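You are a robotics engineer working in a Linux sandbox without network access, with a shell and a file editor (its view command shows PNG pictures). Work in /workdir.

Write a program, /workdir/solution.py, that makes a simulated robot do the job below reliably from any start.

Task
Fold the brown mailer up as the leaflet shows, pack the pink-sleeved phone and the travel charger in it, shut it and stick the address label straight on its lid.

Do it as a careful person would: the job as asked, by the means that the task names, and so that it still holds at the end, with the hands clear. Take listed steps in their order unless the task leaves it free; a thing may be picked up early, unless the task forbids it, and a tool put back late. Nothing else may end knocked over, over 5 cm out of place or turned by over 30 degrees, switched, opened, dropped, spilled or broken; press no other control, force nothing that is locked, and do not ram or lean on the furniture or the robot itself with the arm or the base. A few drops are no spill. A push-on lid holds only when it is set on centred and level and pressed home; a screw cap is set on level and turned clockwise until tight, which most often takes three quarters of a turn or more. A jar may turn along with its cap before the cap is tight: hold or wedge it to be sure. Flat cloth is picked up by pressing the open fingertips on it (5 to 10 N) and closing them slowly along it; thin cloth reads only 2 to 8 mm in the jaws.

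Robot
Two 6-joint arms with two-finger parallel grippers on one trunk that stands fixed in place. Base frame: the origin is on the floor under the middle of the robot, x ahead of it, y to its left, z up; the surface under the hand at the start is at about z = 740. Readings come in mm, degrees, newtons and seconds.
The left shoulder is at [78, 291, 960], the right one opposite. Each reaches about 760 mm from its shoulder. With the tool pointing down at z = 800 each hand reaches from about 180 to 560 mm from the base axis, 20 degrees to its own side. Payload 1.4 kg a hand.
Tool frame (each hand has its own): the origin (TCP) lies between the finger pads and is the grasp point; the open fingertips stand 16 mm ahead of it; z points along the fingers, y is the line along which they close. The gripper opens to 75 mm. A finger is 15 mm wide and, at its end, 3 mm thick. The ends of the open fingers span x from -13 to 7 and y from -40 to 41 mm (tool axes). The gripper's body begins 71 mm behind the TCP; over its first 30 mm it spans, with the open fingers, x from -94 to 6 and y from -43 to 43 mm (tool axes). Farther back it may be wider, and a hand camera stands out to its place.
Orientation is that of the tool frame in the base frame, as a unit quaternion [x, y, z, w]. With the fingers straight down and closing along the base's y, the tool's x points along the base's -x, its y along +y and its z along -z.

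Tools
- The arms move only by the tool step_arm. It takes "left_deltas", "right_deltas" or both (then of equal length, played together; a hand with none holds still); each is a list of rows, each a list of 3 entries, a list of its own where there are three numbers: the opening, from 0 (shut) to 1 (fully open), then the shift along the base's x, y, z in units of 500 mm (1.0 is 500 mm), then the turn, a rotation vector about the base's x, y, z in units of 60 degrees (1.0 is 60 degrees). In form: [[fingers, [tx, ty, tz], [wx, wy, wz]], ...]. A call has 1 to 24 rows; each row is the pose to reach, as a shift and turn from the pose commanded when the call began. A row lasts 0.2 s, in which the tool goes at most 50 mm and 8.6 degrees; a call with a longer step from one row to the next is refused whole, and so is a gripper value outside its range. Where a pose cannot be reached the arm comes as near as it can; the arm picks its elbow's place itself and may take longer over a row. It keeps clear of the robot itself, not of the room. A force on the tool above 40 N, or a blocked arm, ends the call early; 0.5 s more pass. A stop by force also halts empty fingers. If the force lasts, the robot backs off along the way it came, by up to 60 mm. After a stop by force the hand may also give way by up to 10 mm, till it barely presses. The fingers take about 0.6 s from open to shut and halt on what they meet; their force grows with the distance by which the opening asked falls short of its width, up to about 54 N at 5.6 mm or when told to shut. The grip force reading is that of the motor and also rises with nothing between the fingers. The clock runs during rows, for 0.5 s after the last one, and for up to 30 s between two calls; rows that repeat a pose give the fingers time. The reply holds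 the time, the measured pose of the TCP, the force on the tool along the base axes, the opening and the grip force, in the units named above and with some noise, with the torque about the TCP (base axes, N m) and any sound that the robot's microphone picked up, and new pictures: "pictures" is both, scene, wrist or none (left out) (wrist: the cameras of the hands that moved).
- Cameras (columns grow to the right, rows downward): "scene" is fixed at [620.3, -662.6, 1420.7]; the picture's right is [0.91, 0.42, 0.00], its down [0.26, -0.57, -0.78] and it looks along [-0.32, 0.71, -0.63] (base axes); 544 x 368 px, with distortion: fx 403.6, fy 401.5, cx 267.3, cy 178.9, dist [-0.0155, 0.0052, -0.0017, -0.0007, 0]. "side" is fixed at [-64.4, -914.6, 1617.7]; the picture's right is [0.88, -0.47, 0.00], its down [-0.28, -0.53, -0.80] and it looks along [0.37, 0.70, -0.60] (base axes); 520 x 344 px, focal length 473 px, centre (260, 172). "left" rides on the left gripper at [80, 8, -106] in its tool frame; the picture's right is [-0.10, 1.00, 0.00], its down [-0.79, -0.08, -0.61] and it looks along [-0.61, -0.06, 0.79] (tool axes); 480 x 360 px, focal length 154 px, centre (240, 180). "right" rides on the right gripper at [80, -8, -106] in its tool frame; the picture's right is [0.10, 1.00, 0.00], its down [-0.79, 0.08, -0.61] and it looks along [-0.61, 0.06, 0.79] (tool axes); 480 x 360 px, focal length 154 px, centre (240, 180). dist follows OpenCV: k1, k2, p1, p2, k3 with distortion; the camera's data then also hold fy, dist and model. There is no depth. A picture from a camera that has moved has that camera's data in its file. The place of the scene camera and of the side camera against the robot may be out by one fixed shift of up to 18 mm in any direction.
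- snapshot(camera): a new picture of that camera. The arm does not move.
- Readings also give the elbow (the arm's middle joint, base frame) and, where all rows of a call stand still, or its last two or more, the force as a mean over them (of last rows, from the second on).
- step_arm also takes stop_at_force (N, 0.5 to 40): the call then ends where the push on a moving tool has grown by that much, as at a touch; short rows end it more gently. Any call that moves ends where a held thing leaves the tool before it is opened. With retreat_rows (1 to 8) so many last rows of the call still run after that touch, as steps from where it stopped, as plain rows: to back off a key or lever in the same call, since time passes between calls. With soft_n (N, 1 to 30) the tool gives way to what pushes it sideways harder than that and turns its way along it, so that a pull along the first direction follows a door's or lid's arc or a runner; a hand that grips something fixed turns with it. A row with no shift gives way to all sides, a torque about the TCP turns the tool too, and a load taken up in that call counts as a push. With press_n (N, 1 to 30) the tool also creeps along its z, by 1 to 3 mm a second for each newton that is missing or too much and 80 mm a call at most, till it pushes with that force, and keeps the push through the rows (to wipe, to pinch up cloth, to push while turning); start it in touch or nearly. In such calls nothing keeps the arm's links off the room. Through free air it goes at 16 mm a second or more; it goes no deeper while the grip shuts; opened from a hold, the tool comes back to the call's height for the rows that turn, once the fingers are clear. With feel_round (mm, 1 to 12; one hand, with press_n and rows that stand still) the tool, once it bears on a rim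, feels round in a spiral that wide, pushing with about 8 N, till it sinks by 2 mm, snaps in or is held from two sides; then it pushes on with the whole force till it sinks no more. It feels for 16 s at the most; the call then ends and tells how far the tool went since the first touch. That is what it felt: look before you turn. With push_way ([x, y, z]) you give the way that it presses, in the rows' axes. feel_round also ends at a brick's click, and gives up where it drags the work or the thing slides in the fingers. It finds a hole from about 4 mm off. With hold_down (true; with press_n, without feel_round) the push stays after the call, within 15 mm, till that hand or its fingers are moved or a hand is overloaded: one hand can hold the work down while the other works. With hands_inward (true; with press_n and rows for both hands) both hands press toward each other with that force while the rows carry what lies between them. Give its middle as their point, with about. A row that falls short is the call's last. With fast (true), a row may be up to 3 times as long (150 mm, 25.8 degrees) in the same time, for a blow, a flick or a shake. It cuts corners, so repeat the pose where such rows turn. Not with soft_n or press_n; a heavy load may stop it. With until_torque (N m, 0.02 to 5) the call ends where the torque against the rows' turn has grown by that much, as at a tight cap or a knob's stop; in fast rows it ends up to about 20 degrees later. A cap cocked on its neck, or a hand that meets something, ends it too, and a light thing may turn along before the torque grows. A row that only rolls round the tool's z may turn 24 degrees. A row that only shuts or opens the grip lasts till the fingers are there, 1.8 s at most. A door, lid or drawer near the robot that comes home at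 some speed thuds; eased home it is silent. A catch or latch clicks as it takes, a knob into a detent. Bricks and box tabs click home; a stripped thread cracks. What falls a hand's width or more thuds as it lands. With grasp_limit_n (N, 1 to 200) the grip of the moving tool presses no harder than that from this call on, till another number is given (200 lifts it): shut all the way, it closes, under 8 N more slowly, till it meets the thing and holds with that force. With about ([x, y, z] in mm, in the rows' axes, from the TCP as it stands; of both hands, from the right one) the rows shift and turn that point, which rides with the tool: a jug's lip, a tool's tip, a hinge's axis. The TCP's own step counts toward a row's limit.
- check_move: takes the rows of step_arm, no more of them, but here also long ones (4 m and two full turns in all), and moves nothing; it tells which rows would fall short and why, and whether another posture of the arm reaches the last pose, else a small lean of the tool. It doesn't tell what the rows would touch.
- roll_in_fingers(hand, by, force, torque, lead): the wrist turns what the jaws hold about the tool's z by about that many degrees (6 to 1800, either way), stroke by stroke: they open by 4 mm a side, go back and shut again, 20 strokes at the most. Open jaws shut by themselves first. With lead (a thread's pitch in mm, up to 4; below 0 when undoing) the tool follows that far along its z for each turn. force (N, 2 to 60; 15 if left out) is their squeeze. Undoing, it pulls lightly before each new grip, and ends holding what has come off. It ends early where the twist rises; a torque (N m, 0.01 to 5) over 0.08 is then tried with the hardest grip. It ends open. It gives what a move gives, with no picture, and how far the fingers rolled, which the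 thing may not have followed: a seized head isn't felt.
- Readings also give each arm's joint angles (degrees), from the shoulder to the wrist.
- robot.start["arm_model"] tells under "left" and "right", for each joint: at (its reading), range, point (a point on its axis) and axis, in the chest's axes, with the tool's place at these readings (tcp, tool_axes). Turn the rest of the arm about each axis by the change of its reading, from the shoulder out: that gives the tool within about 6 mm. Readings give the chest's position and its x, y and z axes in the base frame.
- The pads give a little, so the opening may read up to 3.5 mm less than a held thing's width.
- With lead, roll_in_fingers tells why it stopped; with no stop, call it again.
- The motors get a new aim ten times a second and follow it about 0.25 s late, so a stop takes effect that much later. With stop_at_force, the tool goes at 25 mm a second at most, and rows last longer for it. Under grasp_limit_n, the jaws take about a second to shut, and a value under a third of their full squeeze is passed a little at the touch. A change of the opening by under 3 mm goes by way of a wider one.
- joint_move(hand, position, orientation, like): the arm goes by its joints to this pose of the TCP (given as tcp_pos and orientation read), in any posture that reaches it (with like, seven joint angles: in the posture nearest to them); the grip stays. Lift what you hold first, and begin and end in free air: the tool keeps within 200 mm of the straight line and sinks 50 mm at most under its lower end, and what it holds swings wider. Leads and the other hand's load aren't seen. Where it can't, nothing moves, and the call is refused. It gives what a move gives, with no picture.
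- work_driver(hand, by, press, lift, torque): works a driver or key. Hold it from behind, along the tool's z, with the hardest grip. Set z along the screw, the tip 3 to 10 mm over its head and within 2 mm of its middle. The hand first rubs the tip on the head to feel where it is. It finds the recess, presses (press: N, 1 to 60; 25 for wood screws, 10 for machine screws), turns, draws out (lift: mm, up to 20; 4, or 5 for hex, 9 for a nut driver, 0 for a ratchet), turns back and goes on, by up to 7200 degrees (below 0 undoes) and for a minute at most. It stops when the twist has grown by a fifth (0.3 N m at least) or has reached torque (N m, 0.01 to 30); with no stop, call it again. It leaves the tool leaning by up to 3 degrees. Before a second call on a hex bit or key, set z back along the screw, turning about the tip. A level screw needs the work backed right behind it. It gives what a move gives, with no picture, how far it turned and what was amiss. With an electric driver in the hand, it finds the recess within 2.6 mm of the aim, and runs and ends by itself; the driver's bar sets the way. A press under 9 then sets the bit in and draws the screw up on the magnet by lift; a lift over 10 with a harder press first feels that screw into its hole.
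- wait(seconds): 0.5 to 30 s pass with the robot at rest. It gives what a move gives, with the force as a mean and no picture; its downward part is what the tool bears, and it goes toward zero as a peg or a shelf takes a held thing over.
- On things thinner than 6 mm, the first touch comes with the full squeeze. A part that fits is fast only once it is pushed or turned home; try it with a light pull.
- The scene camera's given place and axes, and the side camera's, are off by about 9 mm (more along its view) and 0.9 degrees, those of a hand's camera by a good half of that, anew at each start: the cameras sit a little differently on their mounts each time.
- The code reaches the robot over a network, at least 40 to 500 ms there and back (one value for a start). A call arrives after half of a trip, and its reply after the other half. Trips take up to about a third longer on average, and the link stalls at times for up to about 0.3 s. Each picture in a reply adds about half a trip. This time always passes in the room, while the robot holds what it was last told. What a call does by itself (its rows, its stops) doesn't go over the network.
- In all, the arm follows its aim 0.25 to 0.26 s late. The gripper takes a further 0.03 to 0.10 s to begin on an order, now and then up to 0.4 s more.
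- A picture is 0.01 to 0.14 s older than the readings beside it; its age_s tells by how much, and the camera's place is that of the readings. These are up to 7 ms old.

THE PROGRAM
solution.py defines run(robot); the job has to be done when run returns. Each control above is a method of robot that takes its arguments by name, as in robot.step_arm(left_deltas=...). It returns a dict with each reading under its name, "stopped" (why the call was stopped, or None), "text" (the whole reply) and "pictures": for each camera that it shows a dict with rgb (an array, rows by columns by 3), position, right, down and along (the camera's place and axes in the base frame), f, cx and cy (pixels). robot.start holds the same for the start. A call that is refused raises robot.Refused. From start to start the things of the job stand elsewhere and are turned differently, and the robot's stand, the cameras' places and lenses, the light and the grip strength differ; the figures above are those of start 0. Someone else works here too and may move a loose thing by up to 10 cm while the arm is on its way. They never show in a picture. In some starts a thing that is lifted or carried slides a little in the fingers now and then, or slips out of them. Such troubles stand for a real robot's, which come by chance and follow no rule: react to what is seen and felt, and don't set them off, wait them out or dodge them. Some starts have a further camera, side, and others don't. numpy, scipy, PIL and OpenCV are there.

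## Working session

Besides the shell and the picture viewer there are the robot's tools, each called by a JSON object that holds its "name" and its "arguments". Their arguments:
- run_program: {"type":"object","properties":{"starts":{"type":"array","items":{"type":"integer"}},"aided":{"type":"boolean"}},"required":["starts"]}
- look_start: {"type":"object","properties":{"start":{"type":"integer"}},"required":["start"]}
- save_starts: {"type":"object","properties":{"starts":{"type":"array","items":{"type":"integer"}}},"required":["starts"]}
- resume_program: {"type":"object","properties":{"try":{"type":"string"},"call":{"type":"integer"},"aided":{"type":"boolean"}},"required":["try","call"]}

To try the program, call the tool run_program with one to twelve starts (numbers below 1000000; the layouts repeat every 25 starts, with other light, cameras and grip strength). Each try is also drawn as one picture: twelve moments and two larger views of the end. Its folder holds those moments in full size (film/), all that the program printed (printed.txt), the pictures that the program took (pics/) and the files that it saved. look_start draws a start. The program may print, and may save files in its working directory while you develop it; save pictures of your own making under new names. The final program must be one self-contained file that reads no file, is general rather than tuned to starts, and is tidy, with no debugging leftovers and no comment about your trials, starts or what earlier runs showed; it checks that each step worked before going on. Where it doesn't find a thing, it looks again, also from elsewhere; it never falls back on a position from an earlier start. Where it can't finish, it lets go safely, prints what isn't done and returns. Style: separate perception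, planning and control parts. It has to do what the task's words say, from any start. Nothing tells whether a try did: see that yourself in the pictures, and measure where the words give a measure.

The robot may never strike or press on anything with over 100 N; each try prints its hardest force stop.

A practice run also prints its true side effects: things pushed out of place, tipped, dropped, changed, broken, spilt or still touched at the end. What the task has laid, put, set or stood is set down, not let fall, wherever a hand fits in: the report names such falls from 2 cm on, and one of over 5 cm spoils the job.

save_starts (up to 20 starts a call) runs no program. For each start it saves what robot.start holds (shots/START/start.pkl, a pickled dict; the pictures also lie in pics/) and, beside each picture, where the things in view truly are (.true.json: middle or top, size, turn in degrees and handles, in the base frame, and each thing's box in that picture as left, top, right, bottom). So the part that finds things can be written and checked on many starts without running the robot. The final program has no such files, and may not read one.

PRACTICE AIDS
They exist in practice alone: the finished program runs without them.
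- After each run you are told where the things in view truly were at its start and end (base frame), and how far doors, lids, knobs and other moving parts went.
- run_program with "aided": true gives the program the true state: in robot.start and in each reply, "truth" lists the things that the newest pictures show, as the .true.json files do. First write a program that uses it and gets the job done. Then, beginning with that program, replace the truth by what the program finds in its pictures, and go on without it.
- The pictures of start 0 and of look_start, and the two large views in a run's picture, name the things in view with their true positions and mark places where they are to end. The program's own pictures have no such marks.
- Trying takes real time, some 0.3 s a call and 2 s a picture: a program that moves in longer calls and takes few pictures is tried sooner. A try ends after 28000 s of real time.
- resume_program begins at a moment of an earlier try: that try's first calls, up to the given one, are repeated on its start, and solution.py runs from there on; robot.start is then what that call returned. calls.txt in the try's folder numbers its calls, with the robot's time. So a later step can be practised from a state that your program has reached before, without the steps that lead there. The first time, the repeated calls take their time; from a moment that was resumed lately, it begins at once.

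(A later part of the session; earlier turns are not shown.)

```bash
cd /workdir && cat src/40_plan.py src/45_route.py
```

```text
# ============================================================================ planning

UPRIGHT = np.array([[0, -1, 0, 0], [-1, 0, 0, 0], [0, 0, -1, 0], [0, 0, 0, 1.0]])
FINGER = 4.0                # half the thickness of the shut fingertips
FACING_ROBOT = -90.0        # the mailer's yaw with its front wall toward the robot


def stance(side, u, v, z, heading=0.0, pitch=0.0, roll=0.0, finger=0.0):
    """Fingertip pose in the mailer's frame, given as for its right side and mirrored for the left.

    Upright, the fingers point down and close along u, with the camera toward the front. Roll leans
    the hand outward, pitch leans it to the front, heading turns it so that it looks inward.
    The point given lies `finger` mm from the middle toward the outer finger.
    """
    return (shift(side * u, v, z) @ rz(side * heading) @ rx(pitch) @ ry(side * roll)
            @ shift(-side * finger, 0, 0) @ UPRIGHT)


def turns_of(pose):
    """Heading, pitch and roll (see stance) of a hand turned this way from upright."""
    return Rotation.from_matrix(pose[:3, :3]).as_euler("ZXY", degrees=True)


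CALIBRATION_STANCES = [        # u, v, z, heading, pitch, roll
    (170, 20, 90, 10, -5, 45), (90, 70, 60, -10, -10, 40), (30, -10, 80, 0, 20, 5), (70, -60, 60, 55, 15, 10),
    (120, -20, 70, 85, -15, -10), (100, -90, 70, 35, 20, 35), (130, -40, 120, -15, 10, 0),
]


class Swing:
    """A spot on a panel's outer face (right side of the mailer) as one crease is folded."""

    def __init__(self, panel, x, y, crease, folds=None):
        self.panel, self.spot, self.crease, self.folds = panel, shift(x, y, -CARD / 2), crease, folds or {}

    def frame(self, angle):
        """The spot's frame: y points away from the panel's crease, z the way that it folds."""
        return Mailer((0, 0, 0), {**self.folds, self.crease: angle}).frames(np.eye(4))[self.panel] @ self.spot

    def point(self, angle, out=0.0, behind=0.0):
        return apply(self.frame(angle), (0, out, -behind))

    def behind(self, angle, turns, depth, clear=0.0):
        """Where the shut fingertips are when they reach `depth` past this spot of an edge and bear on the panel."""
        frame, axis = self.frame(angle), -stance(1, 0, 0, 0, *turns)[:3, 2]
        normal = frame[:3, 2]
        axis = unit(axis - min(0, axis @ normal) * normal)
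        return frame[:3, 3] - depth * axis - (FINGER + clear) * unit(normal - (normal @ axis) * axis)

    def force(self, angle, inward, onward):
        return self.frame(angle)[:3, :3] @ (0, -inward, onward)


def rest_angle(fold):
    """Where a crease springs back to after it was folded this far."""
    return max(0.0, 0.56 * (fold - 8))


def sweep(start, end, step=10.0):
    return np.linspace(start, end, int(np.ceil(abs(end - start) / step)) + 1)


def side_folds(total):
    """The three creases of the right side wall once its inner panel has turned by `total` in all."""
    return {(name, 1): float(np.clip(total - 90 * k, 0, 90)) for k, name in enumerate(("outer", "top", "inner"))}


FINGER_BALLS = np.array([(-2, 5, 5), (-8, 20, 10), (-10, 40, 13), (-32, 43, 13),       # x, height above the tip, radius
                         (-8, 66, 16), (-34, 66, 16), (-60, 66, 16), (-86, 68, 16)], float)
WRIST_BALLS = np.array([(x, y, -102, 25) for x in (-80, -48, -16) for y in (-22, 22)]
                       + [(-48.5, 0, -140, 34), (-48.5, 0, -184, 34), (40, 0, -135, 12), (83, 0, -135, 18)])
MARGIN = 18.0


def balls(arm, q, gap):
    """Centres and radii of balls that cover the gripper, its camera, the wrist and the forearm."""
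    read, joints, _ = arm.chain(q)
    tip = arm.tip(q)
    joints = apply(tip @ inv(read @ TIP), joints)
    x, height, radius = FINGER_BALLS.T
    local = np.vstack([np.c_[x, s * (gap / 2 + 0.6 * radius), -height, radius] for s in (-1, 1)] + [WRIST_BALLS])
    hub = apply(tip, (-48.5, 0, -184))
    links = [hub + d * unit(joints[4] - hub) for d in (45, 72)] + list(np.linspace(joints[3], joints[2], 6)[:4])
    return np.vstack([apply(tip, local[:, :3]), links]), np.r_[local[:, 3], [34] * len(links)]


class Slab:
    """An obstacle: a convex outline in the x-y plane of a frame, with a thickness."""

    def __init__(self, frame, outline, thickness):
        self.into, self.half = inv(frame), thickness / 2
        self.corners = cv2.convexHull(np.array(outline, np.float32)[:, :2].copy())[:, 0].astype(float)
        self.edges = np.roll(self.corners, -1, axis=0) - self.corners

    def distance(self, points):
        local = apply(self.into, points)
        rays = local[:, None, :2] - self.corners
        share = np.clip(np.sum(rays * self.edges, -1) / np.sum(self.edges ** 2, -1), 0, 1)
        across = np.linalg.norm(rays - share[..., None] * self.edges, axis=-1).min(1)
        inside = (self.edges[:, 0] * rays[..., 1] >= self.edges[:, 1] * rays[..., 0]).all(1)
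        above = np.abs(local[:, 2]) - self.half
        return np.where(inside, np.maximum(above, -across), np.hypot(across, np.maximum(above, 0)))


def block(pose, length, width, height):
    """A box that stands on the plane of this pose."""
    return Slab(pose @ shift(0, 0, height / 2), np.array([(-1, -1), (1, -1), (1, 1), (-1, 1)]) * (length / 2, width / 2), height)


ROBOT_STAND = block(shift(0, 0, 0), 350, 1000, 850)


class Router:
    """Finds one hand a way through free air, as straight pieces in the space of its joints."""

    DETOURS = [(0, 0, 0), (0, 0, 45), (0, -45, 20), (60, 0, 20), (50, -60, 40), (0, -100, 40), (110, -70, 30), (60, -140, 50)]

    def __init__(self, hand, other, slabs, gap, axes):
        self.offsets = np.array(self.DETOURS) @ axes.T
        self.hand, self.arm, self.slabs, self.gap = hand, hand.arm, slabs + [ROBOT_STAND], gap
        self.other = balls(other.arm, other.q, other.gap)

    def clearance(self, q):
        centres, radii = balls(self.arm, q, self.gap)
        gaps = [slab.distance(centres) for slab in self.slabs] + [centres[:, 2] - TABLE_Z - 20]
        gaps.append((np.linalg.norm(centres[:, None] - self.other[0], axis=-1) - self.other[1]).min(1) - 10)
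        return float(np.min(np.array(gaps) - radii))

    def samples(self, a, b):
        way = difference(self.arm.tip(b), self.arm.tip(a))
        return np.linspace(a, b, int(max(np.linalg.norm(way[:3]) / 18, np.abs(b - a).max() / 5)) + 2)

    def detours(self, q):
        """Joint angles that put the hand a little above, before or beside where it is at q."""
        found = [self.arm.solve(shift(*offset) @ self.arm.tip(q), q) for offset in self.offsets]
        return [q for q, miss in found if miss < 15]

    def route(self, goal):
        """Poses that lead to the goal, keeping MARGIN clear or no less than at either end."""
        start = self.hand.plan
        end, miss = self.arm.reach(goal, start)
        if miss > 3:
            raise Trouble(f"the {self.hand.name} hand cannot reach {np.round(goal[:3, 3])}")
        ends = [(q, self.clearance(q)) for q in (start, end)]
        known = {}

        def lack(a, b):
            key = (a.tobytes(), b.tobytes())
            if key not in known:
                known[key] = max(min([MARGIN] + [room - 2 + 0.8 * np.abs(q - at).max() for at, room in ends])
                                 - self.clearance(q) for q in self.samples(a, b))
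            return known[key]

        ways = [(start, a, b, end) for a in self.detours(start) for b in self.detours(end)]
        ways.sort(key=lambda way: np.linalg.norm(np.diff(way, axis=0)[:, :5], axis=1).sum())
        best, least = ways[0], np.inf
        for way in ways:
            worst = max(lack(*way[:2]), lack(*way[2:]))
            worst = max(worst, lack(*way[1:3])) if worst < least else worst
            if worst < least:
                best, least = way, worst
            if least <= 0:
                break
        self.lack = least
        poses = []
        for a, b in zip(best, best[1:]):
            if np.abs(b - a).max() > 0.5:
                poses += [self.arm.tip(q) for q in self.samples(a, b)[::-2][::-1] if np.abs(q - a).max() > 0.1]
        return poses[:-1] + [goal]
```

```bash
cd /workdir && cat src/50_job.py src/dev.py
```

```text
# ============================================================================ the job

class Job:
    def __init__(self, robot):
        self.rig = Rig(robot)
        self.mailer = None
        self.blocks = []

    def at(self, side, *where, gap=None, step=FAST, push=(0, 0, 0), **turns):
        """A stop for the hand on this side, given in the mailer's frame (see stance)."""
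        pose = self.mailer.pose
        force = pose[:3, :3] @ (side * push[0], push[1], push[2])
        return Stop(pose @ stance(side, *where, **turns), gap, step, force)

    def travel(self, side, stop, *then, **options):
        """Bring a hand to a stop through free air, round whatever is in the way, and on through further stops."""
        hand, other = self.rig[SIDE_HAND[side]], self.rig[SIDE_HAND[-side]]
        slabs = [Slab(frame, PANELS[name].outline, CARD) for name, frame in self.mailer.frames().items()]
        router = Router(hand, other, slabs + self.blocks, max(hand.gap, stop.gap or 0), self.mailer.pose[:3, :3] * (side, 1, 1))
        way = [stop._replace(pose=pose) for pose in router.route(stop.pose)]
        if router.lack > 3: print('   tight route', hand.name, round(router.lack))
        self.rig.move({hand.name: way + list(then)}, **options)

    def calibrate(self):
        """Learn each arm's errors from its views of the flat blank."""
        self.park(-1, 1)
        for side, name in SIDE_HAND.items():
            hand, sightings = self.rig[name], []
            for where in CALIBRATION_STANCES:
                self.rig.move({name: self.at(side, *where, gap=OPEN)})
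                view = self.rig.look(name)
                view.slack = np.array([10.0] * 3 + [4.0] * 3)
                fit = Fit([view], self.mailer, (0, 0, 0), reaches=(25, 18, 12, 7, 4, 3, 3))
                if fit.inliers > 60 and fit.share > 0.75:
                    sightings.append((view.q, view.read, view, fit.covariance[3:, 3:]))
            misses = hand.arm.calibrate(sightings, find_fingertips([s[2] for s in sightings]))
            hand.goal = hand.arm.tip(hand.plan)
            self.park(side)

    def park(self, *sides):
        for side in sides:
            self.travel(side, self.at(side, 210, -40, 150, 10, 5, 10))

    def hold(self, side, u, v, force=15.0, turns=(0, 10, 25), gap=0):
        """Press the blank down with the shut fingers."""
        self.rig.move({SIDE_HAND[side]: [self.at(side, u, v, 90, *turns, gap=gap),
                                         self.at(side, u, v, 10, *turns, step=BRISK),
                                         self.at(side, u, v, CARD, *turns, step=SLOW, push=(0, 0, -force))]})

    def lift_off(self, side, height=90.0):
        hand = self.rig[SIDE_HAND[side]]
        here = hand.pose
        self.rig.move({hand.name: [Stop(here, None, BRISK), Stop(shift(0, 0, height) @ here, None, BRISK)]})

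    def scoop(self, side, edge, angle, push, lift, turns, finger):
        """Lift a flat flap by pressing a finger's pad against its edge; it stays part of the way up."""
        hand = self.rig[SIDE_HAND[side]]

        def stop(fold, out, rise=0.0, **more):
            return self.at(side, *edge.point(fold, out, -rise), *turns(fold), gap=2 * abs(finger), finger=finger, **more)

        def bearing(fold, share, step):
            return stop(fold, -0.5, -0.5, step=step, push=edge.force(fold, push, lift * share))

        self.rig.move({hand.name: [stop(0, 7, 50), stop(0, 7, 6, step=BRISK)]})
        self.rig.settle(hand.name)
        self.rig.move({hand.name: stop(0, 7, -0.5, step=3, push=(0, 0, -3))})
        self.rig.move({hand.name: [stop(0, -0.5, -0.5, step=2.5, push=edge.force(0, 3, -2.5)),
                                   stop(0, -0.5, -0.5, step=4, push=edge.force(0, push, -2.5))]})
        tell(self, 'edge', hand.name)
        self.rig.move({hand.name: [bearing(a, min(1, a / 8), 4) for a in np.linspace(1, angle, 24)]})
        tell(self, 'lifted', hand.name)
        if np.linalg.norm(hand.place - hand.goal[:3, 3]) > 14:
            self.lift_off(side, 30)
            return False
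        rest = rest_angle(angle)
        self.rig.move({hand.name: [bearing(a, (a - rest) / (angle - rest), BRISK) for a in sweep(angle, rest)]
                       + [stop(rest, 0, step=BRISK), stop(rest, 15, step=BRISK)]})
        return True

    def crank(self, side, wall, angle):
        """Take a raised ear between the fingers and turn its wall up by it."""
        name, sense = SIDE_HAND[side], 1 if wall == "back" else -1
        ear, lean = (wall + "_ear", 1), 40
        x, first = (-20, -14) if wall == "back" else (30, 14)
        rim, grip = Swing(ear, x, 52, ear), Swing(ear, x, 38, wall, {ear: 90 - lean})
        axis, v = np.array([sind(lean), 0, cosd(lean)]), grip.point(0)[1]

        def stop(point, gap, fold=0, step=SLOW, push=(0, 0, 0)):
            turns = turns_of(rx(sense * fold) @ ry(lean) @ rx(first))
            return self.at(side, *point, *turns, gap=gap, finger=max(gap, CARD) / 2, step=step, push=push)

        self.rig.move({name: [stop((158, v, 30), 24, step=FAST), stop((155, v, 6), 24, step=BRISK), stop((139, v, 6), 24)]
                       + [stop(rim.point(a) - depth * axis, 24, push=rim.force(a, 0.5, lift))
                          for a, depth, lift in ((22, 11, 0.5), (35, 12, 1.2), (48, 14, 1.2))]})
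        tell(self, 'in', name)
        self.rig.move({name: [stop(grip.point(0), 0)] * 2})
        tell(self, 'pinch', name)
        self.rig.move({name: [stop(grip.point(a), 0, a, 8) for a in sweep(0, angle, 6)]})
        tell(self, 'crank', name)
        rest = rest_angle(angle)
        self.rig.move({name: [stop(grip.point(a), 0, a, BRISK) for a in sweep(angle, rest)]
                       + [stop(grip.point(rest), 24, rest, 3), stop(grip.point(rest, 25, 12), 24, rest, 10)]})

    def flatten(self, side, wall, fold):
        """Press back down the ear by which a wall was raised."""
        ear, sense = (wall + "_ear", 1), 1 if wall == "back" else -1
        spot = Swing(ear, -sense * 14, 42, ear, {wall: fold})

        def stop(fold, above, push=0.0, step=BRISK):
            return self.at(side, *spot.point(fold, 0, -CARD - above), 0, 10, 15, gap=0, step=step, push=(0, 0, -push))

        self.rig.move({SIDE_HAND[side]: [stop(30, 25, step=FAST), stop(26, 0), stop(12, 0, 1.5, SLOW), stop(-3, 0, 3, SLOW),
                                         stop(-3, 0, 3), stop(10, 10), stop(10, 50, step=FAST)]})

    def push_round(self, side, contact, start, end, force, limit, inward=0.0):
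        """Push a raised flap on round its crease with the shut fingers, then let it spring back.

        contact(angle) gives the edge that the fingers reach past, by how much, and the hand's turns.
        The force follows what the flap needs, up to the limit. Returns the angle reached.
        """
        hand = self.rig[SIDE_HAND[side]]

        def stop(fold, push=0.0, step=10):
            edge, depth, turns = contact(fold)
            frame, point = edge.frame(fold), edge.behind(fold, turns, depth)
            way, axis = frame[:3, 2], -stance(1, 0, 0, 0, *turns)[:3, 2]
            grip = -inward * max(0, way @ axis) * unit(axis - way * (way @ axis))
            return self.at(side, *point, *turns, gap=0, step=step, push=push * (way + grip))

        grid = np.arange(start - 10, 186.0)
        track = np.array([stop(a).pose[:3, 3] for a in grid])
        aim = reached = start
        for _ in range(20):
            last, aim = aim, min(end, max(aim, reached + (18 if reached < 100 else 12)))
            self.rig.move({hand.name: [stop(a, force * min(1, (a - start) / (8 + 0.8 * start)))
                                       for a in sweep(last, aim, 7)[1 if aim > last else 0:]]})
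            gaps = np.linalg.norm(track - hand.place, axis=1)
            reached = grid[gaps.argmin()]
            lag = (hand.goal[:3, 3] - hand.place) @ unit(stop(aim, 1).push)
            tell(self, 'round %.0f/%.0f ff %.1f lag %.0f' % (reached, aim, force, lag), hand.name)
            if gaps.min() > 22 or lag < -22:
                raise Trouble("the finger left its way round the crease")
            if reached >= end - 3 or (force >= limit and aim - reached > 6):
                break
            force = min(limit, force * (1 + np.clip((aim - reached) / 40, -0.2, 0.4 if reached > 130 else 0.2)))
        rest = rest_angle(reached)
        self.rig.move({hand.name: [stop(a, force * max(0, (a - rest) / (reached - rest)) ** 2, BRISK)
                                   for a in sweep(reached, rest - 8)]})
        return reached

    def carry(self, side, place):
        """Take the raised front wall between the fingers and slide the mailer to a new place."""
        name, grip = SIDE_HAND[side], Swing("front", -45, WALL - 12, "front")
        fold = self.mailer.folds["front"]
        u, v, z = grip.point(fold, 0, -CARD / 2)

        def stop(rise, gap, step):
            return self.at(side, u, v, z + rise, 90, 15, 0, gap=gap, step=step)

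        self.travel(side, stop(45, 30, FAST), stop(0, 30, BRISK))
        self.rig.move({name: [stop(0, 0, SLOW)] * 2})
        tell(self, 'pinch', name)
        start, stops = self.mailer.place.copy(), []
        for share in np.linspace(0, 1, 6)[1:]:
            self.mailer.place[:] = start + share * (np.array(place) - start)
            stops.append(stop(0, 0, 10))
        self.rig.move({name: stops})
        self.rig.move({name: [stop(0, 30, SLOW)] * 3 + [stop(50, 30, BRISK)]})

    def fold_ear(self, side, wall, angle=165):
        """Push an ear round with the shut fingers, so far that it springs back to a right angle."""
        ear, folds = (wall + "_ear", 1), {wall: 89}
        start = self.mailer.folds[ear[0], side]
        edge, depth = (Swing(ear, 46, 39, ear, folds), 20) if wall == "front" else (Swing(ear, -42, 42, ear, folds), 18)

        def stop(fold, push=0.0, step=10, depth=depth, clear=0.0):
            turns = (90, np.interp(fold, (60, 120), (25, 33)), 0) if wall == "front" else (-30, 45, np.interp(fold, (60, 120), (48, 25)))
            return self.at(side, *edge.behind(fold, turns, depth, clear), *turns, gap=0, step=step,
                           push=edge.force(fold, 0, push))

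        name = SIDE_HAND[side]
        self.rig.move({name: [stop(start - 10, 0, FAST, -50, 3), stop(start - 10, 0, BRISK, clear=3)]})
        tell(self, 'behind', name)
        for lo, hi in ((start, 45), (45, 110), (110, angle)):
            self.rig.move({name: [stop(a, 1.4) for a in sweep(lo, hi)]})
            tell(self, 'ear%d' % hi, name)
        rest = rest_angle(angle)
        self.rig.move({name: [stop(a, 0, BRISK) for a in sweep(angle, rest - 10, 15)] + [raised(stop(rest - 10, 0, FAST), 45)]})

    def clamp(self, side, wall, force=8.0):
        """Hold the front wall, or the back wall with the lid above it, upright and press the mailer down."""
        name = SIDE_HAND[side]
        grip, lean, gap = ((Swing("front", -72, WALL - 11, wall), 38, 34) if wall == "front"
                           else (Swing("tuck", 68, TUCK - 14, wall), 52, OPEN))

        def stop(fold, rise, gap, step, push=0.0):
            return raised(self.at(side, *grip.point(fold, 0, -CARD / 2), 90, lean, 0, gap=gap, step=step,
                                  push=(0, 0, -push)), rise)

        fold = self.mailer.folds[wall]
        self.travel(side, backed(stop(fold, 10, gap, FAST), 40), stop(fold, 0, gap, BRISK))
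        self.rig.move({name: [stop(89, 0, 12, SLOW)] + [stop(89, 0, 0, SLOW)] * 2})
        self.rig.move({name: stop(89, 0, 0, SLOW, force)})
        tell(self, 'clamped', name)

    def let_go(self, side, gap=50, rise=0.0):
        hand = self.rig[SIDE_HAND[side]]
        here = Stop(hand.pose, None, BRISK)
        self.rig.move({hand.name: [here] + [here._replace(gap=gap)] * 3 + [raised(here, rise) if rise else backed(here, 40)]})

    def roll_side(self, side):
        """Raise a side flap, roll its inner panel over the ears and squeeze till its tabs are in the slots."""
        name, pitch, roll, x = SIDE_HAND[side], 28, 30, 25
        edge = Swing(("inner", 1), 3, INNER, ("outer", 1))
        any(self.scoop(side, edge, 46, 4, 1.3, lambda a: (0, 12 + a / 4, 8), 22) for _ in range(3))
        edge = Swing(("inner", 1), x, INNER + 2.5, ("outer", 1))
        turns = (0, pitch, roll)

        def under(fold, push=0.0, step=10, depth=None, clear=0.0):
            gap, depth = np.interp(fold, (25, 80), (0, OPEN)), depth or np.interp(fold, (20, 80), (20, 24))
            return self.at(side, *edge.behind(fold, turns, depth, clear), *turns, gap=gap, finger=-gap / 2, step=step,
                           push=edge.force(fold, push * np.interp(fold, (20, 70), (0.8, 0)), push))

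        def over(total, push, inward=0.0):
            spot = Swing(("inner", 1), x, np.interp(total, (90, 120), (38, 45)), ("outer", 1), side_folds(total))
            return self.at(side, *spot.point(90, 0, 1), 0, np.interp(total, (90, 185), (pitch, 24)), roll, gap=OPEN, finger=-OPEN / 2 - 1.5, step=8,
                           push=spot.force(90, 0, push) - (inward, 0, 0))

        def astride(total, rise=0.0, squeeze=0.0, push=(0, 0, 0), step=6):
            u, v, z = Swing(("inner", 1), x, 45, ("outer", 1), side_folds(total)).point(90)
            roll = np.interp(total, (185, 225, 255), (30, 0, -3))
            gap = (HALF_U + 2 - u) / cosd(roll) + max(0, -sind(roll)) * (WALL - z) + np.interp(total, (185, 225), (8, 0))
            gap = min(gap, OPEN)
            return self.at(side, u, v, z + rise, 0, np.interp(total, (185, 215), (24, 18)), roll, gap=gap - squeeze, finger=-gap / 2, step=step, push=push)

        rest = rest_angle(40)
        self.rig.move({name: [raised(under(rest - 3, 0, FAST, -5, 12), 5), under(rest - 3, 0, BRISK, clear=8), under(rest - 3)]})
        self.rig.move({name: [under(a, 1.3 * min(1, (a - rest) / 12)) for a in sweep(rest, 84, 8)]})
        tell(self, 'up', name)
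        self.rig.move({name: [over(t, 1.5, 0.2) for t in (95, 110, 125)]})
        tell(self, 'over', name)
        self.rig.move({name: [over(t, 1.6, 0.4) for t in (140, 155, 170, 185)]})
        tell(self, 'level', name)
        self.rig.move({name: [astride(t, push=(-0.5, 0, -f)) for t, f in ((195, 1.8), (205, 1.6), (215, 1.4), (225, 1.2))]})
        tell(self, 'astride', name)
        self.rig.move({name: [astride(t, push=(-0.5, 0, -f)) for t, f in ((235, 0.8), (245, 0.3), (252, 0))]})
        tell(self, 'near', name)

        def pinch(gap, force, step=SLOW):
            return self.at(side, EAR_U, -23, 23, 0, 19, -1, gap=gap, step=step, push=(0, 0, -force))

        self.rig.move({name: [pinch(14, -1, 8)] + [pinch(4, -1)] * 2})
        self.rig.move({name: [pinch(7, 16, BRISK)] + [pinch(gap, 16) for gap in np.linspace(7, 11, 18)]})
        tell(self, 'eased', name)
        self.let_go(side, 26, 70)

    def press_home(self, side):
        """Press on the top of a side wall, so that its tabs go all the way into their slots."""
        hand = self.rig[SIDE_HAND[side]]

        def stop(above, force=0.0, step=SLOW):
            return self.at(side, HALF_U - 2, -8, WALL + CARD + above, 90, 5, -5, gap=0, step=step, push=(0, 0, -force))

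        self.travel(side, stop(35, 0, FAST), stop(9, 0, BRISK))
        self.rig.settle(hand.name)
        self.rig.move({hand.name: stop(0, 5, 4)})
        tell(self, 'p5', hand.name)
        if hand.place[2] > hand.goal[2, 3] - 4:
            self.rig.move({hand.name: [stop(0, 18, 10)] * 2})
            tell(self, 'p18', hand.name)
        self.rig.move({hand.name: [stop(0, 0, BRISK), stop(45, 0, BRISK)]})


import pickle, base64, zlib, time
np.set_printoptions(precision=1,suppress=True,linewidth=200)
class Spy:
    def __init__(s,robot):
        s.r=robot;s.start=robot.start;s.Refused=robot.Refused;s.log=[];s.truth={};s.n=N0;s.tag='';s.rig=None;s.shown={};s.all=False;s.note('start',{},robot.start)
    def note(s,f,k,o):
        for t in (o.get('truth') or []): s.truth[t['name']]=t;t['n']=s.n
        s.log.append(dict(f=f,n=s.n,tag=s.tag,o=o))
    def __getattr__(s,f):
        def call(**k):
            s.n+=1;o=getattr(s.r,f)(**k);s.note(f,k,o)
            extra=[l for l in o['text'].split('\n') if l and not l.startswith(('stops so','t:','left_','right_','chest','left joints','right joints','truth','picture'))]
            if extra and f!='snapshot': print('  #%d'%s.n,f,' / '.join(extra)[:220])
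            return o
        return call
    def box(s):
        b=s.truth['brown mailer'];return [*b['centre'][:2],b['yaw']]
    def angles(s):
        sh=lambda n:''.join(w[0] for w in n.split()[2:]) if n!='brown mailer lid' else 'lid'
        b=s.truth.get('brown mailer',{})
        w='%.0f,%.0f,%.0f %.0f t%s '%(*b['centre'],b['yaw'],b.get('tilt'));old=s.shown.get('box');s.shown['box']=w
        return (w if w!=old else '')+' '.join('%s=%.0f'%(sh(n),t['now']) for n,t in s.truth.items() if 'now' in t and t.get('n')==s.n and (s.all and abs(t['now'])>2 or abs(t['now']-s.shown.get(n,0))>1.5) and not s.shown.update({n:t['now']}))
def checkpoint(job,name):
    r=job.rig.robot;job.rig.robot=None;job.rig.heard='';bl=job.blocks;job.blocks=[]
    def plain(x):
        if isinstance(x,dict): return {k:plain(v) for k,v in x.items()}
        if type(x).__module__==Rig.__module__ and hasattr(x,'__dict__') and not isinstance(x,tuple): return ('@',type(x).__name__,plain(x.__dict__))
        return x
    pickle.dump(dict(n=r.n,job=plain(job),truth=r.truth),open(f'cp_{name}.pkl','wb'));job.rig.robot=r;job.blocks=bl
    print('CP',name,r.n)
def restore(spy):
    def build(x):
        if isinstance(x,dict): return {k:build(v) for k,v in x.items()}
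        if isinstance(x,tuple) and len(x)==3 and isinstance(x[0],str) and x[0]=='@':
            o=object.__new__(globals()[x[1]]);o.__dict__.update(build(x[2]));return o
        return x
    d=pickle.loads(zlib.decompress(base64.b64decode(STATE)));job=build(d['job']);[h.__dict__.setdefault('trim',np.zeros(6)) for h in job.rig.hands.values()];job.rig.robot=spy;spy.truth=d['truth'];t=spy.truth.get('label feeder');job.blocks=[block(on_table(*t['centre'][:2],t['yaw']),120,150,76)] if t else [];return job
def tell(job,tag,*names,pic=None):
    r=job.rig.robot;r.tag=tag
    r.all=bool(pic)
    if pic: [r.snapshot(camera=c) for c in pic.split()]
    B=inv(job.mailer.pose);s=tag
    for h in names:
        H=job.rig[h];s+=f' {h[0]}{apply(B,H.place)} e{B[:3,:3]@(H.place-H.goal[:3,3])} F{B[:3,:3]@H.force} g{H.gap:.0f}'
    x=''
    for sd in ('left','right'):
        o,p,q=[r.truth.get(f'brown mailer {sd} {n}',{}).get('now',0) for n in ('outer wall','wall top','inner wall')]
        if o+p+q>230 and names and names[0]==sd and getattr(job,'tabs',0): x+=' TAB u%.2f z%.2f'%(98.2+58.1*cosd(o)+6.8*cosd(o+p)+59*cosd(o+p+q),1.5+58.1*sind(o)+6.8*sind(o+p)+59*sind(o+p+q))
    print(' '.join(s.replace('[ ','[').split()),'|',r.angles()+x)
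    r.log[-1]['tips']={h:(job.rig[h].pose,job.rig[h].gap) for h in HANDS}
def cheat(job):
    job.mailer.place[:]=job.rig.robot.box()
def sync(job,*hands):
    if 'DRY' in globals(): return
    for h in hands or HANDS: job.rig.anchor(h)
    job.rig.robot.snapshot(camera='scene');cheat(job)
def run(robot):
    spy=Spy(robot);t=time.time()
    try: experiment(restore(spy) if STATE else Job(spy),spy)
    except Exception:
        import traceback;print(traceback.format_exc()[-900:])
    pickle.dump(spy.log,open('log.pkl','wb'));print('calls',spy.n,'real %.0f'%(time.time()-t))
```

```bash
cd /workdir && for f in x12 x14 x15 x19 x20 x21; do echo "## $f"; cat src/$f.py; done; echo '## mk'; cat mk.py; echo '## dry'; cat dry.py; echo '## mont'; cat mont.py; echo '## dv'; cat dv.py; ls runs/062_start2 runs/062_start2/pics
```

```text
## x12
def experiment(job,r):
    G=job.rig;h='left'
    job.hold(1,70,25,25,(90,35,-5))
    any(job.scoop(-1,Swing(('front_ear',1),24,52,('front_ear',1)),36,7,1.3,lambda a:(0,5,8),22) for _ in range(3));tell(job,'rest',h)
    job.crank(-1,'front',42);job.flatten(-1,'front',15);tell(job,'flat',h,pic=h);cheat(job)
    checkpoint(job,'a');W=Swing('front',-48,58,'front');T=(90,35,-25)
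    p=W.behind(13,T,10,0)
    G.move({h:[job.at(-1,48,-135,60,*T,gap=0),job.at(-1,p[0],p[1]-10,p[2],*T,step=BRISK),job.at(-1,*p,*T,step=SLOW,push=(0,2,0))]});tell(job,'behind',h)
    a=job.push_round(-1,lambda a:(W,10,T),13,52,4.3,5,1.5)
    G.move({h:[job.at(-1,*W.behind(22,T,d,c),*T,step=8) for d,c in ((10,8),(18,6),(18,0))]});tell(job,'deeper',h)
    job.push_round(-1,lambda a:(W,np.interp(a,(70,110),(18,8)),T),22,158,5,16,1.0);job.lift_off(-1);tell(job,'rest',h,pic=h)
    job.park(-1);job.lift_off(1);cheat(job);checkpoint(job,'front')
    job.hold(1,50,10,25,(90,35,0));tell(job,'hold','right',pic='left')
    any(job.scoop(-1,Swing(('back_ear',1),-24,52,('back_ear',1)),36,7,1.3,lambda a:(0,5,8),22) for _ in range(3));tell(job,'rest',h)
    job.crank(-1,'back',64);job.flatten(-1,'back',28);tell(job,'flat',h,pic=h);cheat(job);checkpoint(job,'b')
    T=(0,10,50)
    c=lambda a:(Swing('lid',np.interp(a,(26,58),(135,87)),np.interp(a,(60,110),(58,27)),'back'),16,T)
    p=c(26)[0].behind(26,T,16,5)
    G.move({h:[job.at(-1,175,p[1]-30,p[2]+30,*T,gap=0),job.at(-1,155,p[1],p[2],*T,step=BRISK),job.at(-1,*p,*T,step=10)]});tell(job,'behind',h)
    job.push_round(-1,c,26,80,2.4,5,1.0);tell(job,'rest',h,pic=h)
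    job.lift_off(1);job.hold(1,150,20,28,(0,10,25));checkpoint(job,'c')
    c=lambda a:(Swing('lid',87,np.interp(a,(60,110),(58,27)),'back'),16,T)
    job.push_round(-1,c,40,162,2.5,8);tell(job,'rest',h,pic=h)
    G.move({h:Stop(shift(0,70,0)@G[h].goal)});job.park(-1);job.lift_off(1);tell(job,'rest',h,pic='left right');cheat(job);checkpoint(job,'back')
## x14
def experiment(job,r):
    G=job.rig;h='left'
    job.mailer.folds['front']=85;job.carry(1,(365,-31,-90));tell(job,'carried','right',pic='right');cheat(job)
    job.hold(1,50,10,25,(90,35,0))
    any(job.scoop(-1,Swing(('back_ear',1),-24,52,('back_ear',1)),36,7,1.3,lambda a:(0,5,8),22) for _ in range(3));tell(job,'rest',h)
    job.crank(-1,'back',60);job.flatten(-1,'back',24);tell(job,'flat',h,pic=h);cheat(job);checkpoint(job,'b')
    T=(0,10,55);S=Swing(('wing',1),-78,48,'back');c=lambda a:(S,14,T)
    p=S.behind(14,T,14,4)
    G.move({h:[job.at(-1,175,p[1]-30,p[2]+30,*T,gap=0),job.at(-1,155,p[1],p[2],*T,step=BRISK),job.at(-1,*p,*T,step=10)]});tell(job,'behind',h)
    job.push_round(-1,c,14,80,2.2,3);tell(job,'rest',h,pic=h)
    job.lift_off(1);job.hold(1,150,20,28,(0,10,25));checkpoint(job,'c')
    job.push_round(-1,c,34,130,1.8,3);tell(job,'rest',h,pic=h)
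    U=(0,-12,55);B=Swing('back',78,47,'back');p=B.behind(55,U,0)
    G.move({h:[job.at(-1,*S.behind(55,T,-10),*T,step=BRISK),job.at(-1,140,p[1]+15,p[2]+25,*U,step=BRISK),job.at(-1,*p,*U,step=10)]});tell(job,'behind',h)
    job.push_round(-1,lambda a:(B,0,U),60,156,4.5,16);tell(job,'rest',h,pic=h)
    G.move({h:[job.at(-1,150,95,90,*U,step=BRISK)]});job.park(-1);job.lift_off(1);tell(job,'rest',h,pic='left right');cheat(job);checkpoint(job,'back')
## x15
def experiment(job,r):
    G=job.rig;job.mailer.folds.update({'front':85,'back':85,('front_ear',1):-18,('front_ear',-1):-10,('back_ear',1):-10,('back_ear',-1):-3})
    for w,s in (('front',-1),('front',1),('back',1),('back',-1)):
        h=SIDE_HAND[s]
        if w=='back': G.move({SIDE_HAND[-s]:job.at(-s,190,30,220,70,40,0)})
        job.clamp(-s,w);job.fold_ear(s,w,168);tell(job,'rest',h,pic=h)
        job.park(s);job.let_go(-s,34 if w=='front' else 70);G.move({SIDE_HAND[-s]:job.at(-s,190,30,220,70,40,0)}) if w=='back' else 0;job.park(-s);cheat(job)
    tell(job,'rest',h,pic='left right');checkpoint(job,'ears')
## x19
def experiment(job,r):
    G=job.rig;job.tabs=1;sync(job);job.ignore=('front',)
    job.carry(1,(410,25,-90));job.park(1);sync(job);job.ignore=('innerR','outerR','topR','front_earR','back_earR')
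    job.hold(-1,*HOLD);checkpoint(job,'h')
    job.roll_side(1);tell(job,'rest','right',pic='right');job.ignore=();job.lift_off(-1);job.park(-1);sync(job,'right');job.press_home(1);job.park(1);tell(job,'end','right',pic='right');checkpoint(job,'r')
HOLD=(48,-22,25,(90,24,-3))
## x20
def experiment(job,r):
    G=job.rig;job.tabs=1;name='right';side=1
    st=lambda z,f=0,gap=0,step=SLOW,u=95:job.at(side,u,-23,z,0,19,-1,gap=gap,step=step,push=(0,0,-f))
    T=lambda t:tell(job,t+' %.1f %.1fN'%(G[name].gap,r.log[-1]['o']['right_grip_force']) if 'DRY' not in globals() else '',name,pic='left')
    G.move({name:[st(23,-1,14,step=8)]+[st(23,-1,4)]*2},grasp_limit_n=200);T('shut')
    G.move({name:[st(23,12,7,step=15)]});T('load')
    G.move({name:[st(23,12,g) for g in np.linspace(7,11,20)]});T('ease')
    G.move({name:[Stop(G[name].pose,None,15)]});T('free')
    here=Stop(G[name].pose,26,15);G.move({name:[here]*3+[raised(here,70)]});T('open')
    job.park(1);job.lift_off(-1);job.park(-1);sync(job);job.press_home(1);job.park(1);tell(job,'end','right',pic='right');checkpoint(job,'r')
## x21
def true_pose(r,name):
    t=r.truth[name];return on_table(*t['centre'][:2],t['yaw'])
def pack(job,r,name,width,thick,level,v):
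    G=job.rig;H=G['left'];P=true_pose(r,name);depth=9
    def grasp(P,z): return P@stance(-1,0,0,z,90,5,0)
    opts=[P@rz(a) for a in (0,180)]
    def margin(P):
        q,m=H.arm.reach(grasp(P,10),H.plan);return np.minimum(q-H.arm.limits[0],H.arm.limits[1]-q).min()-10*m
    P=max(opts,key=margin);S=lambda z,gap=None,step=FAST,P=P,f=0:Stop(grasp(P,z),gap,step,(0,0,f))
    job.travel(-1,S(80,OPEN),S(thick+12,None,BRISK));G.settle('left');tell(job,'above','left',pic='left')
    G.move({'left':S(thick-depth,None,SLOW)});tell(job,'down','left')
    G.move({'left':[S(thick-depth,0)]*3});tell(job,'grip','left')
    G.move({'left':[S(thick+20,None,BRISK),S(115,None,BRISK)]},carrying=True);tell(job,'lifted','left',pic='left')
    w=max(0,H.force[2]*0);B=job.mailer.pose@shift(0,v,level)
    job.travel(-1,S(100-level,None,25,B),S(80-level,None,BRISK,B),carrying=True);G.settle('left');tell(job,'over','left',pic='left')
    G.move({'left':S(thick-depth+8,None,8,B)},carrying=True);tell(job,'low','left')
    G.move({'left':S(thick-depth,None,3,B,-3)},carrying=True);tell(job,'set','left')
    here=Stop(H.pose,None,SLOW)
    G.move({'left':[here]+[here._replace(gap=width+5)]*3+[raised(here,30),raised(here._replace(step=BRISK),75)]});tell(job,'off','left',pic='left')
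    print({k:r.truth[name].get(k) for k in('centre','yaw','tilt')})
def experiment(job,r):
    G=job.rig;sync(job);job.mailer.folds.update({'front':89.5,**{(e,1):90 for e in('outer','top','inner')}});job.ignore=('front',)
    job.carry(1,(400,0,-65));job.park(1);sync(job,'right');job.ignore=()
    pack(job,r,'pink-sleeved phone',57,17,3,-1)
    pack(job,r,'travel charger',38,19,20,-1)
    job.park(-1);job.ignore=('front',);job.carry(1,(390,0,-90));job.park(1);sync(job);tell(job,'end','right',pic='right');checkpoint(job,'p')
## mk
import sys,glob,pickle,zlib,base64
# mk.py EXP [RUN CP]: build solution.py from the modules, the dev harness and an experiment
src=''.join(open(f).read() for f in sorted(glob.glob('src/[0-9]*.py')))
if sys.argv[1]!='final':
    st,n='',0
    if len(sys.argv)>2:
        r=sys.argv[2].split('_');d=sorted(glob.glob(f'runs/{int(r[0]):03d}_*{r[1] if r[1:] else ""}'))[0];b=open(f'{d}/cp_{sys.argv[3]}.pkl','rb').read();st=base64.b64encode(zlib.compress(b)).decode();n=pickle.loads(b)['n'];print('resume',d[5:],n)
    src+=open('src/dev.py').read()+f'\nSTATE="{st}"\nN0={n}\n'+open(f'src/{sys.argv[1]}.py').read()
compile(src,'solution.py','exec');open('solution.py','w').write(src)
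## dry
# dry.py: kinematic dry run of solution.py's experiment (no robot); prints joint margins (-v all) and clearances (-cN: below N mm)
import sys,numpy as np
sys.modules['sol']=type(sys)('sol')
G=sys.modules['sol'].__dict__;exec(compile(open('/workdir/solution.py').read(),'solution.py','exec'),G)
globals().update({k:v for k,v in G.items() if not k.startswith('__')})
LV=np.array([(0,-7,4,3),(20,-28,4,5.5),(45,-50,4,11),(55,-70,5,22),(62,-100,6,24),(75,-100,6,24)],float)
def _finger():
    P=[]
    for z in np.r_[np.arange(0,55,3.),55,58,62,68,75]:
        x0,x1,t=[np.interp(z,LV[:,0],LV[:,k]) for k in (1,2,3)]
        P+=[(x,y,-z) for x in np.linspace(x0,x1,int((x1-x0)/6)+2) for y in (0,t)]
    return np.array(P)
FP=_finger();_g=lambda *r:np.stack(np.meshgrid(*r),-1).reshape(-1,3)
BODY=_g(np.linspace(-100,3,16),np.linspace(-43,43,12),[-84,-100,-116.]);CAM=np.vstack([_g(*[[-12,0,12.]]*3)+(83,0,-135),_g(np.arange(-20,80,8.),[0],[-135])])
def tube(a,b,r):
    w=unit(b-a);e=unit(np.cross(w,(.3,.5,.8)));f=np.cross(w,e);t=np.arange(0,360,20)
    return np.vstack([a+s*(b-a)+k*r*(np.outer(cosd(t),e)+np.outer(sind(t),f)) for s in np.linspace(0,1,int(np.linalg.norm(b-a)/12)+2) for k in ((1,.5) if s in(0,1) else (1,))])
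def cloud(arm,q,gap):
    T=arm.tip(q);p,P,A=arm.chain(q);P=apply(T@inv(p@TIP),P)
    F=np.vstack([(FP+(0,gap/2,0))*(1,s,1) for s in(-1,1)]);hub=apply(T,(-48.5,0,-184))
    return dict(tip=apply(T,F[F[:,2]>-8]),fin=apply(T,F[(F[:,2]<=-8)&(F[:,2]>-50)]),car=apply(T,F[F[:,2]<=-50]),body=apply(T,BODY),cam=apply(T,CAM),
      j6=tube(apply(T,(-48.5,0,-100)),apply(T,(-48.5,0,-200)),31),j5=tube(hub,hub+95*unit(P[4]-hub),29),arm=np.vstack([tube(P[4],P[3],33),tube(P[3],P[2],33)]))
HULL={n:cv2.convexHull(p.outline[:,:2].astype(np.float32))[:,0].astype(float) for n,p in PANELS.items()}
def dist(P,name,frame,far=40):
    L=apply(inv(frame),P);L=L[np.abs(L[:,2])<far]
    if not len(L): return far
    h=HULL[name];e=np.roll(h,-1,0)-h;w=L[:,None,:2]-h
    d=np.linalg.norm(w-np.clip((w*e).sum(-1)/(e*e).sum(-1),0,1)[...,None]*e,axis=-1).min(1)
    d[(e[:,0]*w[...,1]-e[:,1]*w[...,0]>=0).all(1)]=0
    return np.hypot(d,np.maximum(np.abs(L[:,2])-1.5,0)).min()
nm=lambda n:n if isinstance(n,str) else n[0]+'LR'[n[1]>0]
def clearance(C,mailer,show,ignore=()):
    out={}
    for n,f in mailer.frames().items():
        if nm(n) in ignore or n in ignore or n[0] in ignore: continue
        for k,P in C.items():
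            if k=='tip' or (k=='fin' and abs(f[2,2])>.99 and f[2,3]<745): continue
            d=dist(P,n,f)
            if d<show: out[k+'/'+nm(n)]=d
    for k,P in C.items():
        if k not in('tip','fin') and P[:,2].min()-TABLE_Z<show: out[k+'/table']=P[:,2].min()-TABLE_Z
    return out
class Fake:
    truth={};n=0;log=[{}];tag='';all=False
    def angles(s): return ''
    def snapshot(s,**k): pass
    def wait(s,**k): pass
    def box(s): return job.mailer.place.copy()
SHOW=([float(a[2:]) for a in sys.argv if a.startswith('-c')]+[0])[0]
def dmove(self,paths,**o):
    import traceback;from scipy.spatial import cKDTree
    fr=traceback.extract_stack()[-2];where=f'{fr.name}:{fr.lineno}'
    for name,s in paths.items():
        H=self[name];rows,end=H.rows([s] if isinstance(s,Stop) else s)
        A=np.array([a for a,_ in rows]);m=np.minimum(A-H.arm.limits[0],H.arm.limits[1]-A).min(0)
        step=np.abs(np.diff(np.vstack([H.aim,A]),axis=0)).max()
        if m.min()<4 or step>20 or '-v' in sys.argv: print('   ',where,name,len(rows),'q',A[-1],'margin',m.min().round(1),m.argmin(),'step',step.round())
        if SHOW:
            O=self[HANDS[1-HANDS.index(name)]];T=cKDTree(np.vstack(list(cloud(O.arm,O.arm.solve(O.goal,O.plan)[0],O.opening).values())));res={}
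            keep=H.push,H.aim;H.push=np.zeros(3);H.aim=H.arm.solve(H.goal,H.plan)[0];free=H.rows([x._replace(push=(0,0,0)) for x in ([s] if isinstance(s,Stop) else s)])[0];H.push,H.aim=keep
            for i,(q,gap) in enumerate(free):
                C=cloud(H.arm,q,gap);c=clearance(C,job.mailer,SHOW,getattr(job,'ignore',()))
                for k,P in C.items():
                    d=T.query(P)[0].min()
                    if d<SHOW+5: c[k+'/OTHER']=d
                if C['cam'][:,0].mean()<205 and C['cam'][:,2].mean()<880: c['camx']=C['cam'][:,0].mean()
                for k,d in c.items():
                    if d<res.get(k,(1e9,))[0]: res[k]=(d,i)
            if res: print('  ',where,name[0],len(free),' '.join(f'{k}:{d:.0f}@{i}' for k,(d,i) in sorted(res.items(),key=lambda x:x[1])[:7]))
        H.goal,H.push,H.plan,H.lead=end;H.q=H.plan.copy();H.aim,H.opening=rows[-1];H.gap=H.opening
Rig.move=dmove;Rig.settle=lambda *a,**k:None
G['checkpoint']=lambda *a:None;G['DRY']=True
if '-t' not in sys.argv: G['tell']=lambda job,tag,*a,**k:None
job=restore(Fake());job.rig.robot.log=[{'o':{}}]
if __name__=='__main__':
    try: experiment(job,job.rig.robot);print('dry ok')
    except Trouble as e:
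        import traceback;print([f'{f.name}:{f.lineno}' for f in traceback.extract_tb(e.__traceback__)],e,[H.plan for H in job.rig.hands.values()])
## mont
import cv2,numpy as np,glob,sys
# usage: mont.py run cols scale [crop x0,y0,x1,y1] pattern...
run=sorted(glob.glob(f'runs/{int(sys.argv[1]):03d}_*'))[0];cols=int(sys.argv[2]);sc=float(sys.argv[3]);a=sys.argv[4:];crop=None
if a[0].count(',')==3: crop=list(map(int,a[0].split(',')));a=a[1:]
fs=[]
for p in a: fs+=sorted(glob.glob(f'{run}/{p}.png' if '/' in p else f'{run}/pics/{p}.png'))
ims=[]
for f in fs:
    i=cv2.imread(f)
    if 'left' in f or 'right' in f: i=i[::-1,::-1]
    if crop: i=i[crop[1]:crop[3],crop[0]:crop[2]]
    i=(255*(i/255.)**0.75).astype(np.uint8)
    i=cv2.resize(i,None,fx=sc,fy=sc,interpolation=cv2.INTER_CUBIC if sc>1 else cv2.INTER_AREA)
    cv2.putText(i,f.split('/')[-1][:-4],(3,14),0,0.5,(0,255,255),1);ims.append(i)
h=max(i.shape[0] for i in ims);w=max(i.shape[1] for i in ims)
ims=[np.pad(i,((0,h-i.shape[0]),(0,w-i.shape[1]),(0,0))) for i in ims]
while len(ims)%cols: ims.append(ims[0]*0)
cv2.imwrite('v/a.png',np.vstack([np.hstack(ims[k:k+cols]) for k in range(0,len(ims),cols)]));print(len(fs))
## dv
import pickle,glob
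for f in ['00_head','10_model','20_see']: exec(open(f'/workdir/src/{f}.py').read())
np.set_printoptions(precision=1,suppress=True,linewidth=200)
def rlog(n,s=None): return pickle.load(open(sorted(glob.glob(f'/workdir/runs/{n:03d}_start{"*" if s is None else s}'))[0]+'/log.pkl','rb'))
def tool(o,h):
    T=shift(*o[h+'_tcp_pos']);T[:3,:3]=Rotation.from_quat(o[h+'_orientation']).as_matrix();return T
def draw(view,mailer,con=None,k=2):
    I=cv2.resize((255*(view.rgb[...,::-1]/255.)**.75).astype(np.uint8),None,fx=k,fy=k,interpolation=cv2.INTER_CUBIC)
    P=lambda p:tuple(np.round(((p+.5)*k-.5)*8).astype(int).tolist())
    for ol in mailer.outlines():
        for a,b in zip(ol,np.roll(ol,-1,0)):
            pts=a+(b-a)*np.linspace(0,1,12)[:,None];ok=view.sees(pts,-100);px=view.project(pts[ok])
            for p,q in zip(px,px[1:]): cv2.line(I,P(p),P(q),(255,80,0),1,cv2.LINE_AA,3)
    if con is not None:
        for p in con.edges[con.found]: cv2.circle(I,P(p),10,(0,0,255),-1,cv2.LINE_AA,3)
    return I[::-1,::-1].copy() if view.name in HANDS else I
def sheet(ims,cols,f='/workdir/v/a.png'):
    h=max(i.shape[0] for i in ims);w=max(i.shape[1] for i in ims)
    ims=[np.pad(i,((0,h-i.shape[0]),(0,w-i.shape[1]),(0,0))) for i in ims]
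    while len(ims)%cols: ims.append(ims[0]*0)
    cv2.imwrite(f,np.vstack([np.hstack(ims[k:k+cols]) for k in range(0,len(ims),cols)]))
runs/062_start2:
calls.txt
cp_p.pkl
film
film.png
log.pkl
pics
printed.txt
solution.py

runs/062_start2/pics:
349_right.json
349_right.png
352_scene.json
352_scene.png
359_scene.json
359_scene.png
365_left.json
365_left.png
369_left.json
369_left.png
375_left.json
375_left.png
380_left.json
380_left.png
385_left.json
385_left.png
389_left.json
389_left.png
396_left.json
396_left.png
400_left.json
400_left.png
409_scene.json
409_scene.png
410_right.json
410_right.png
```

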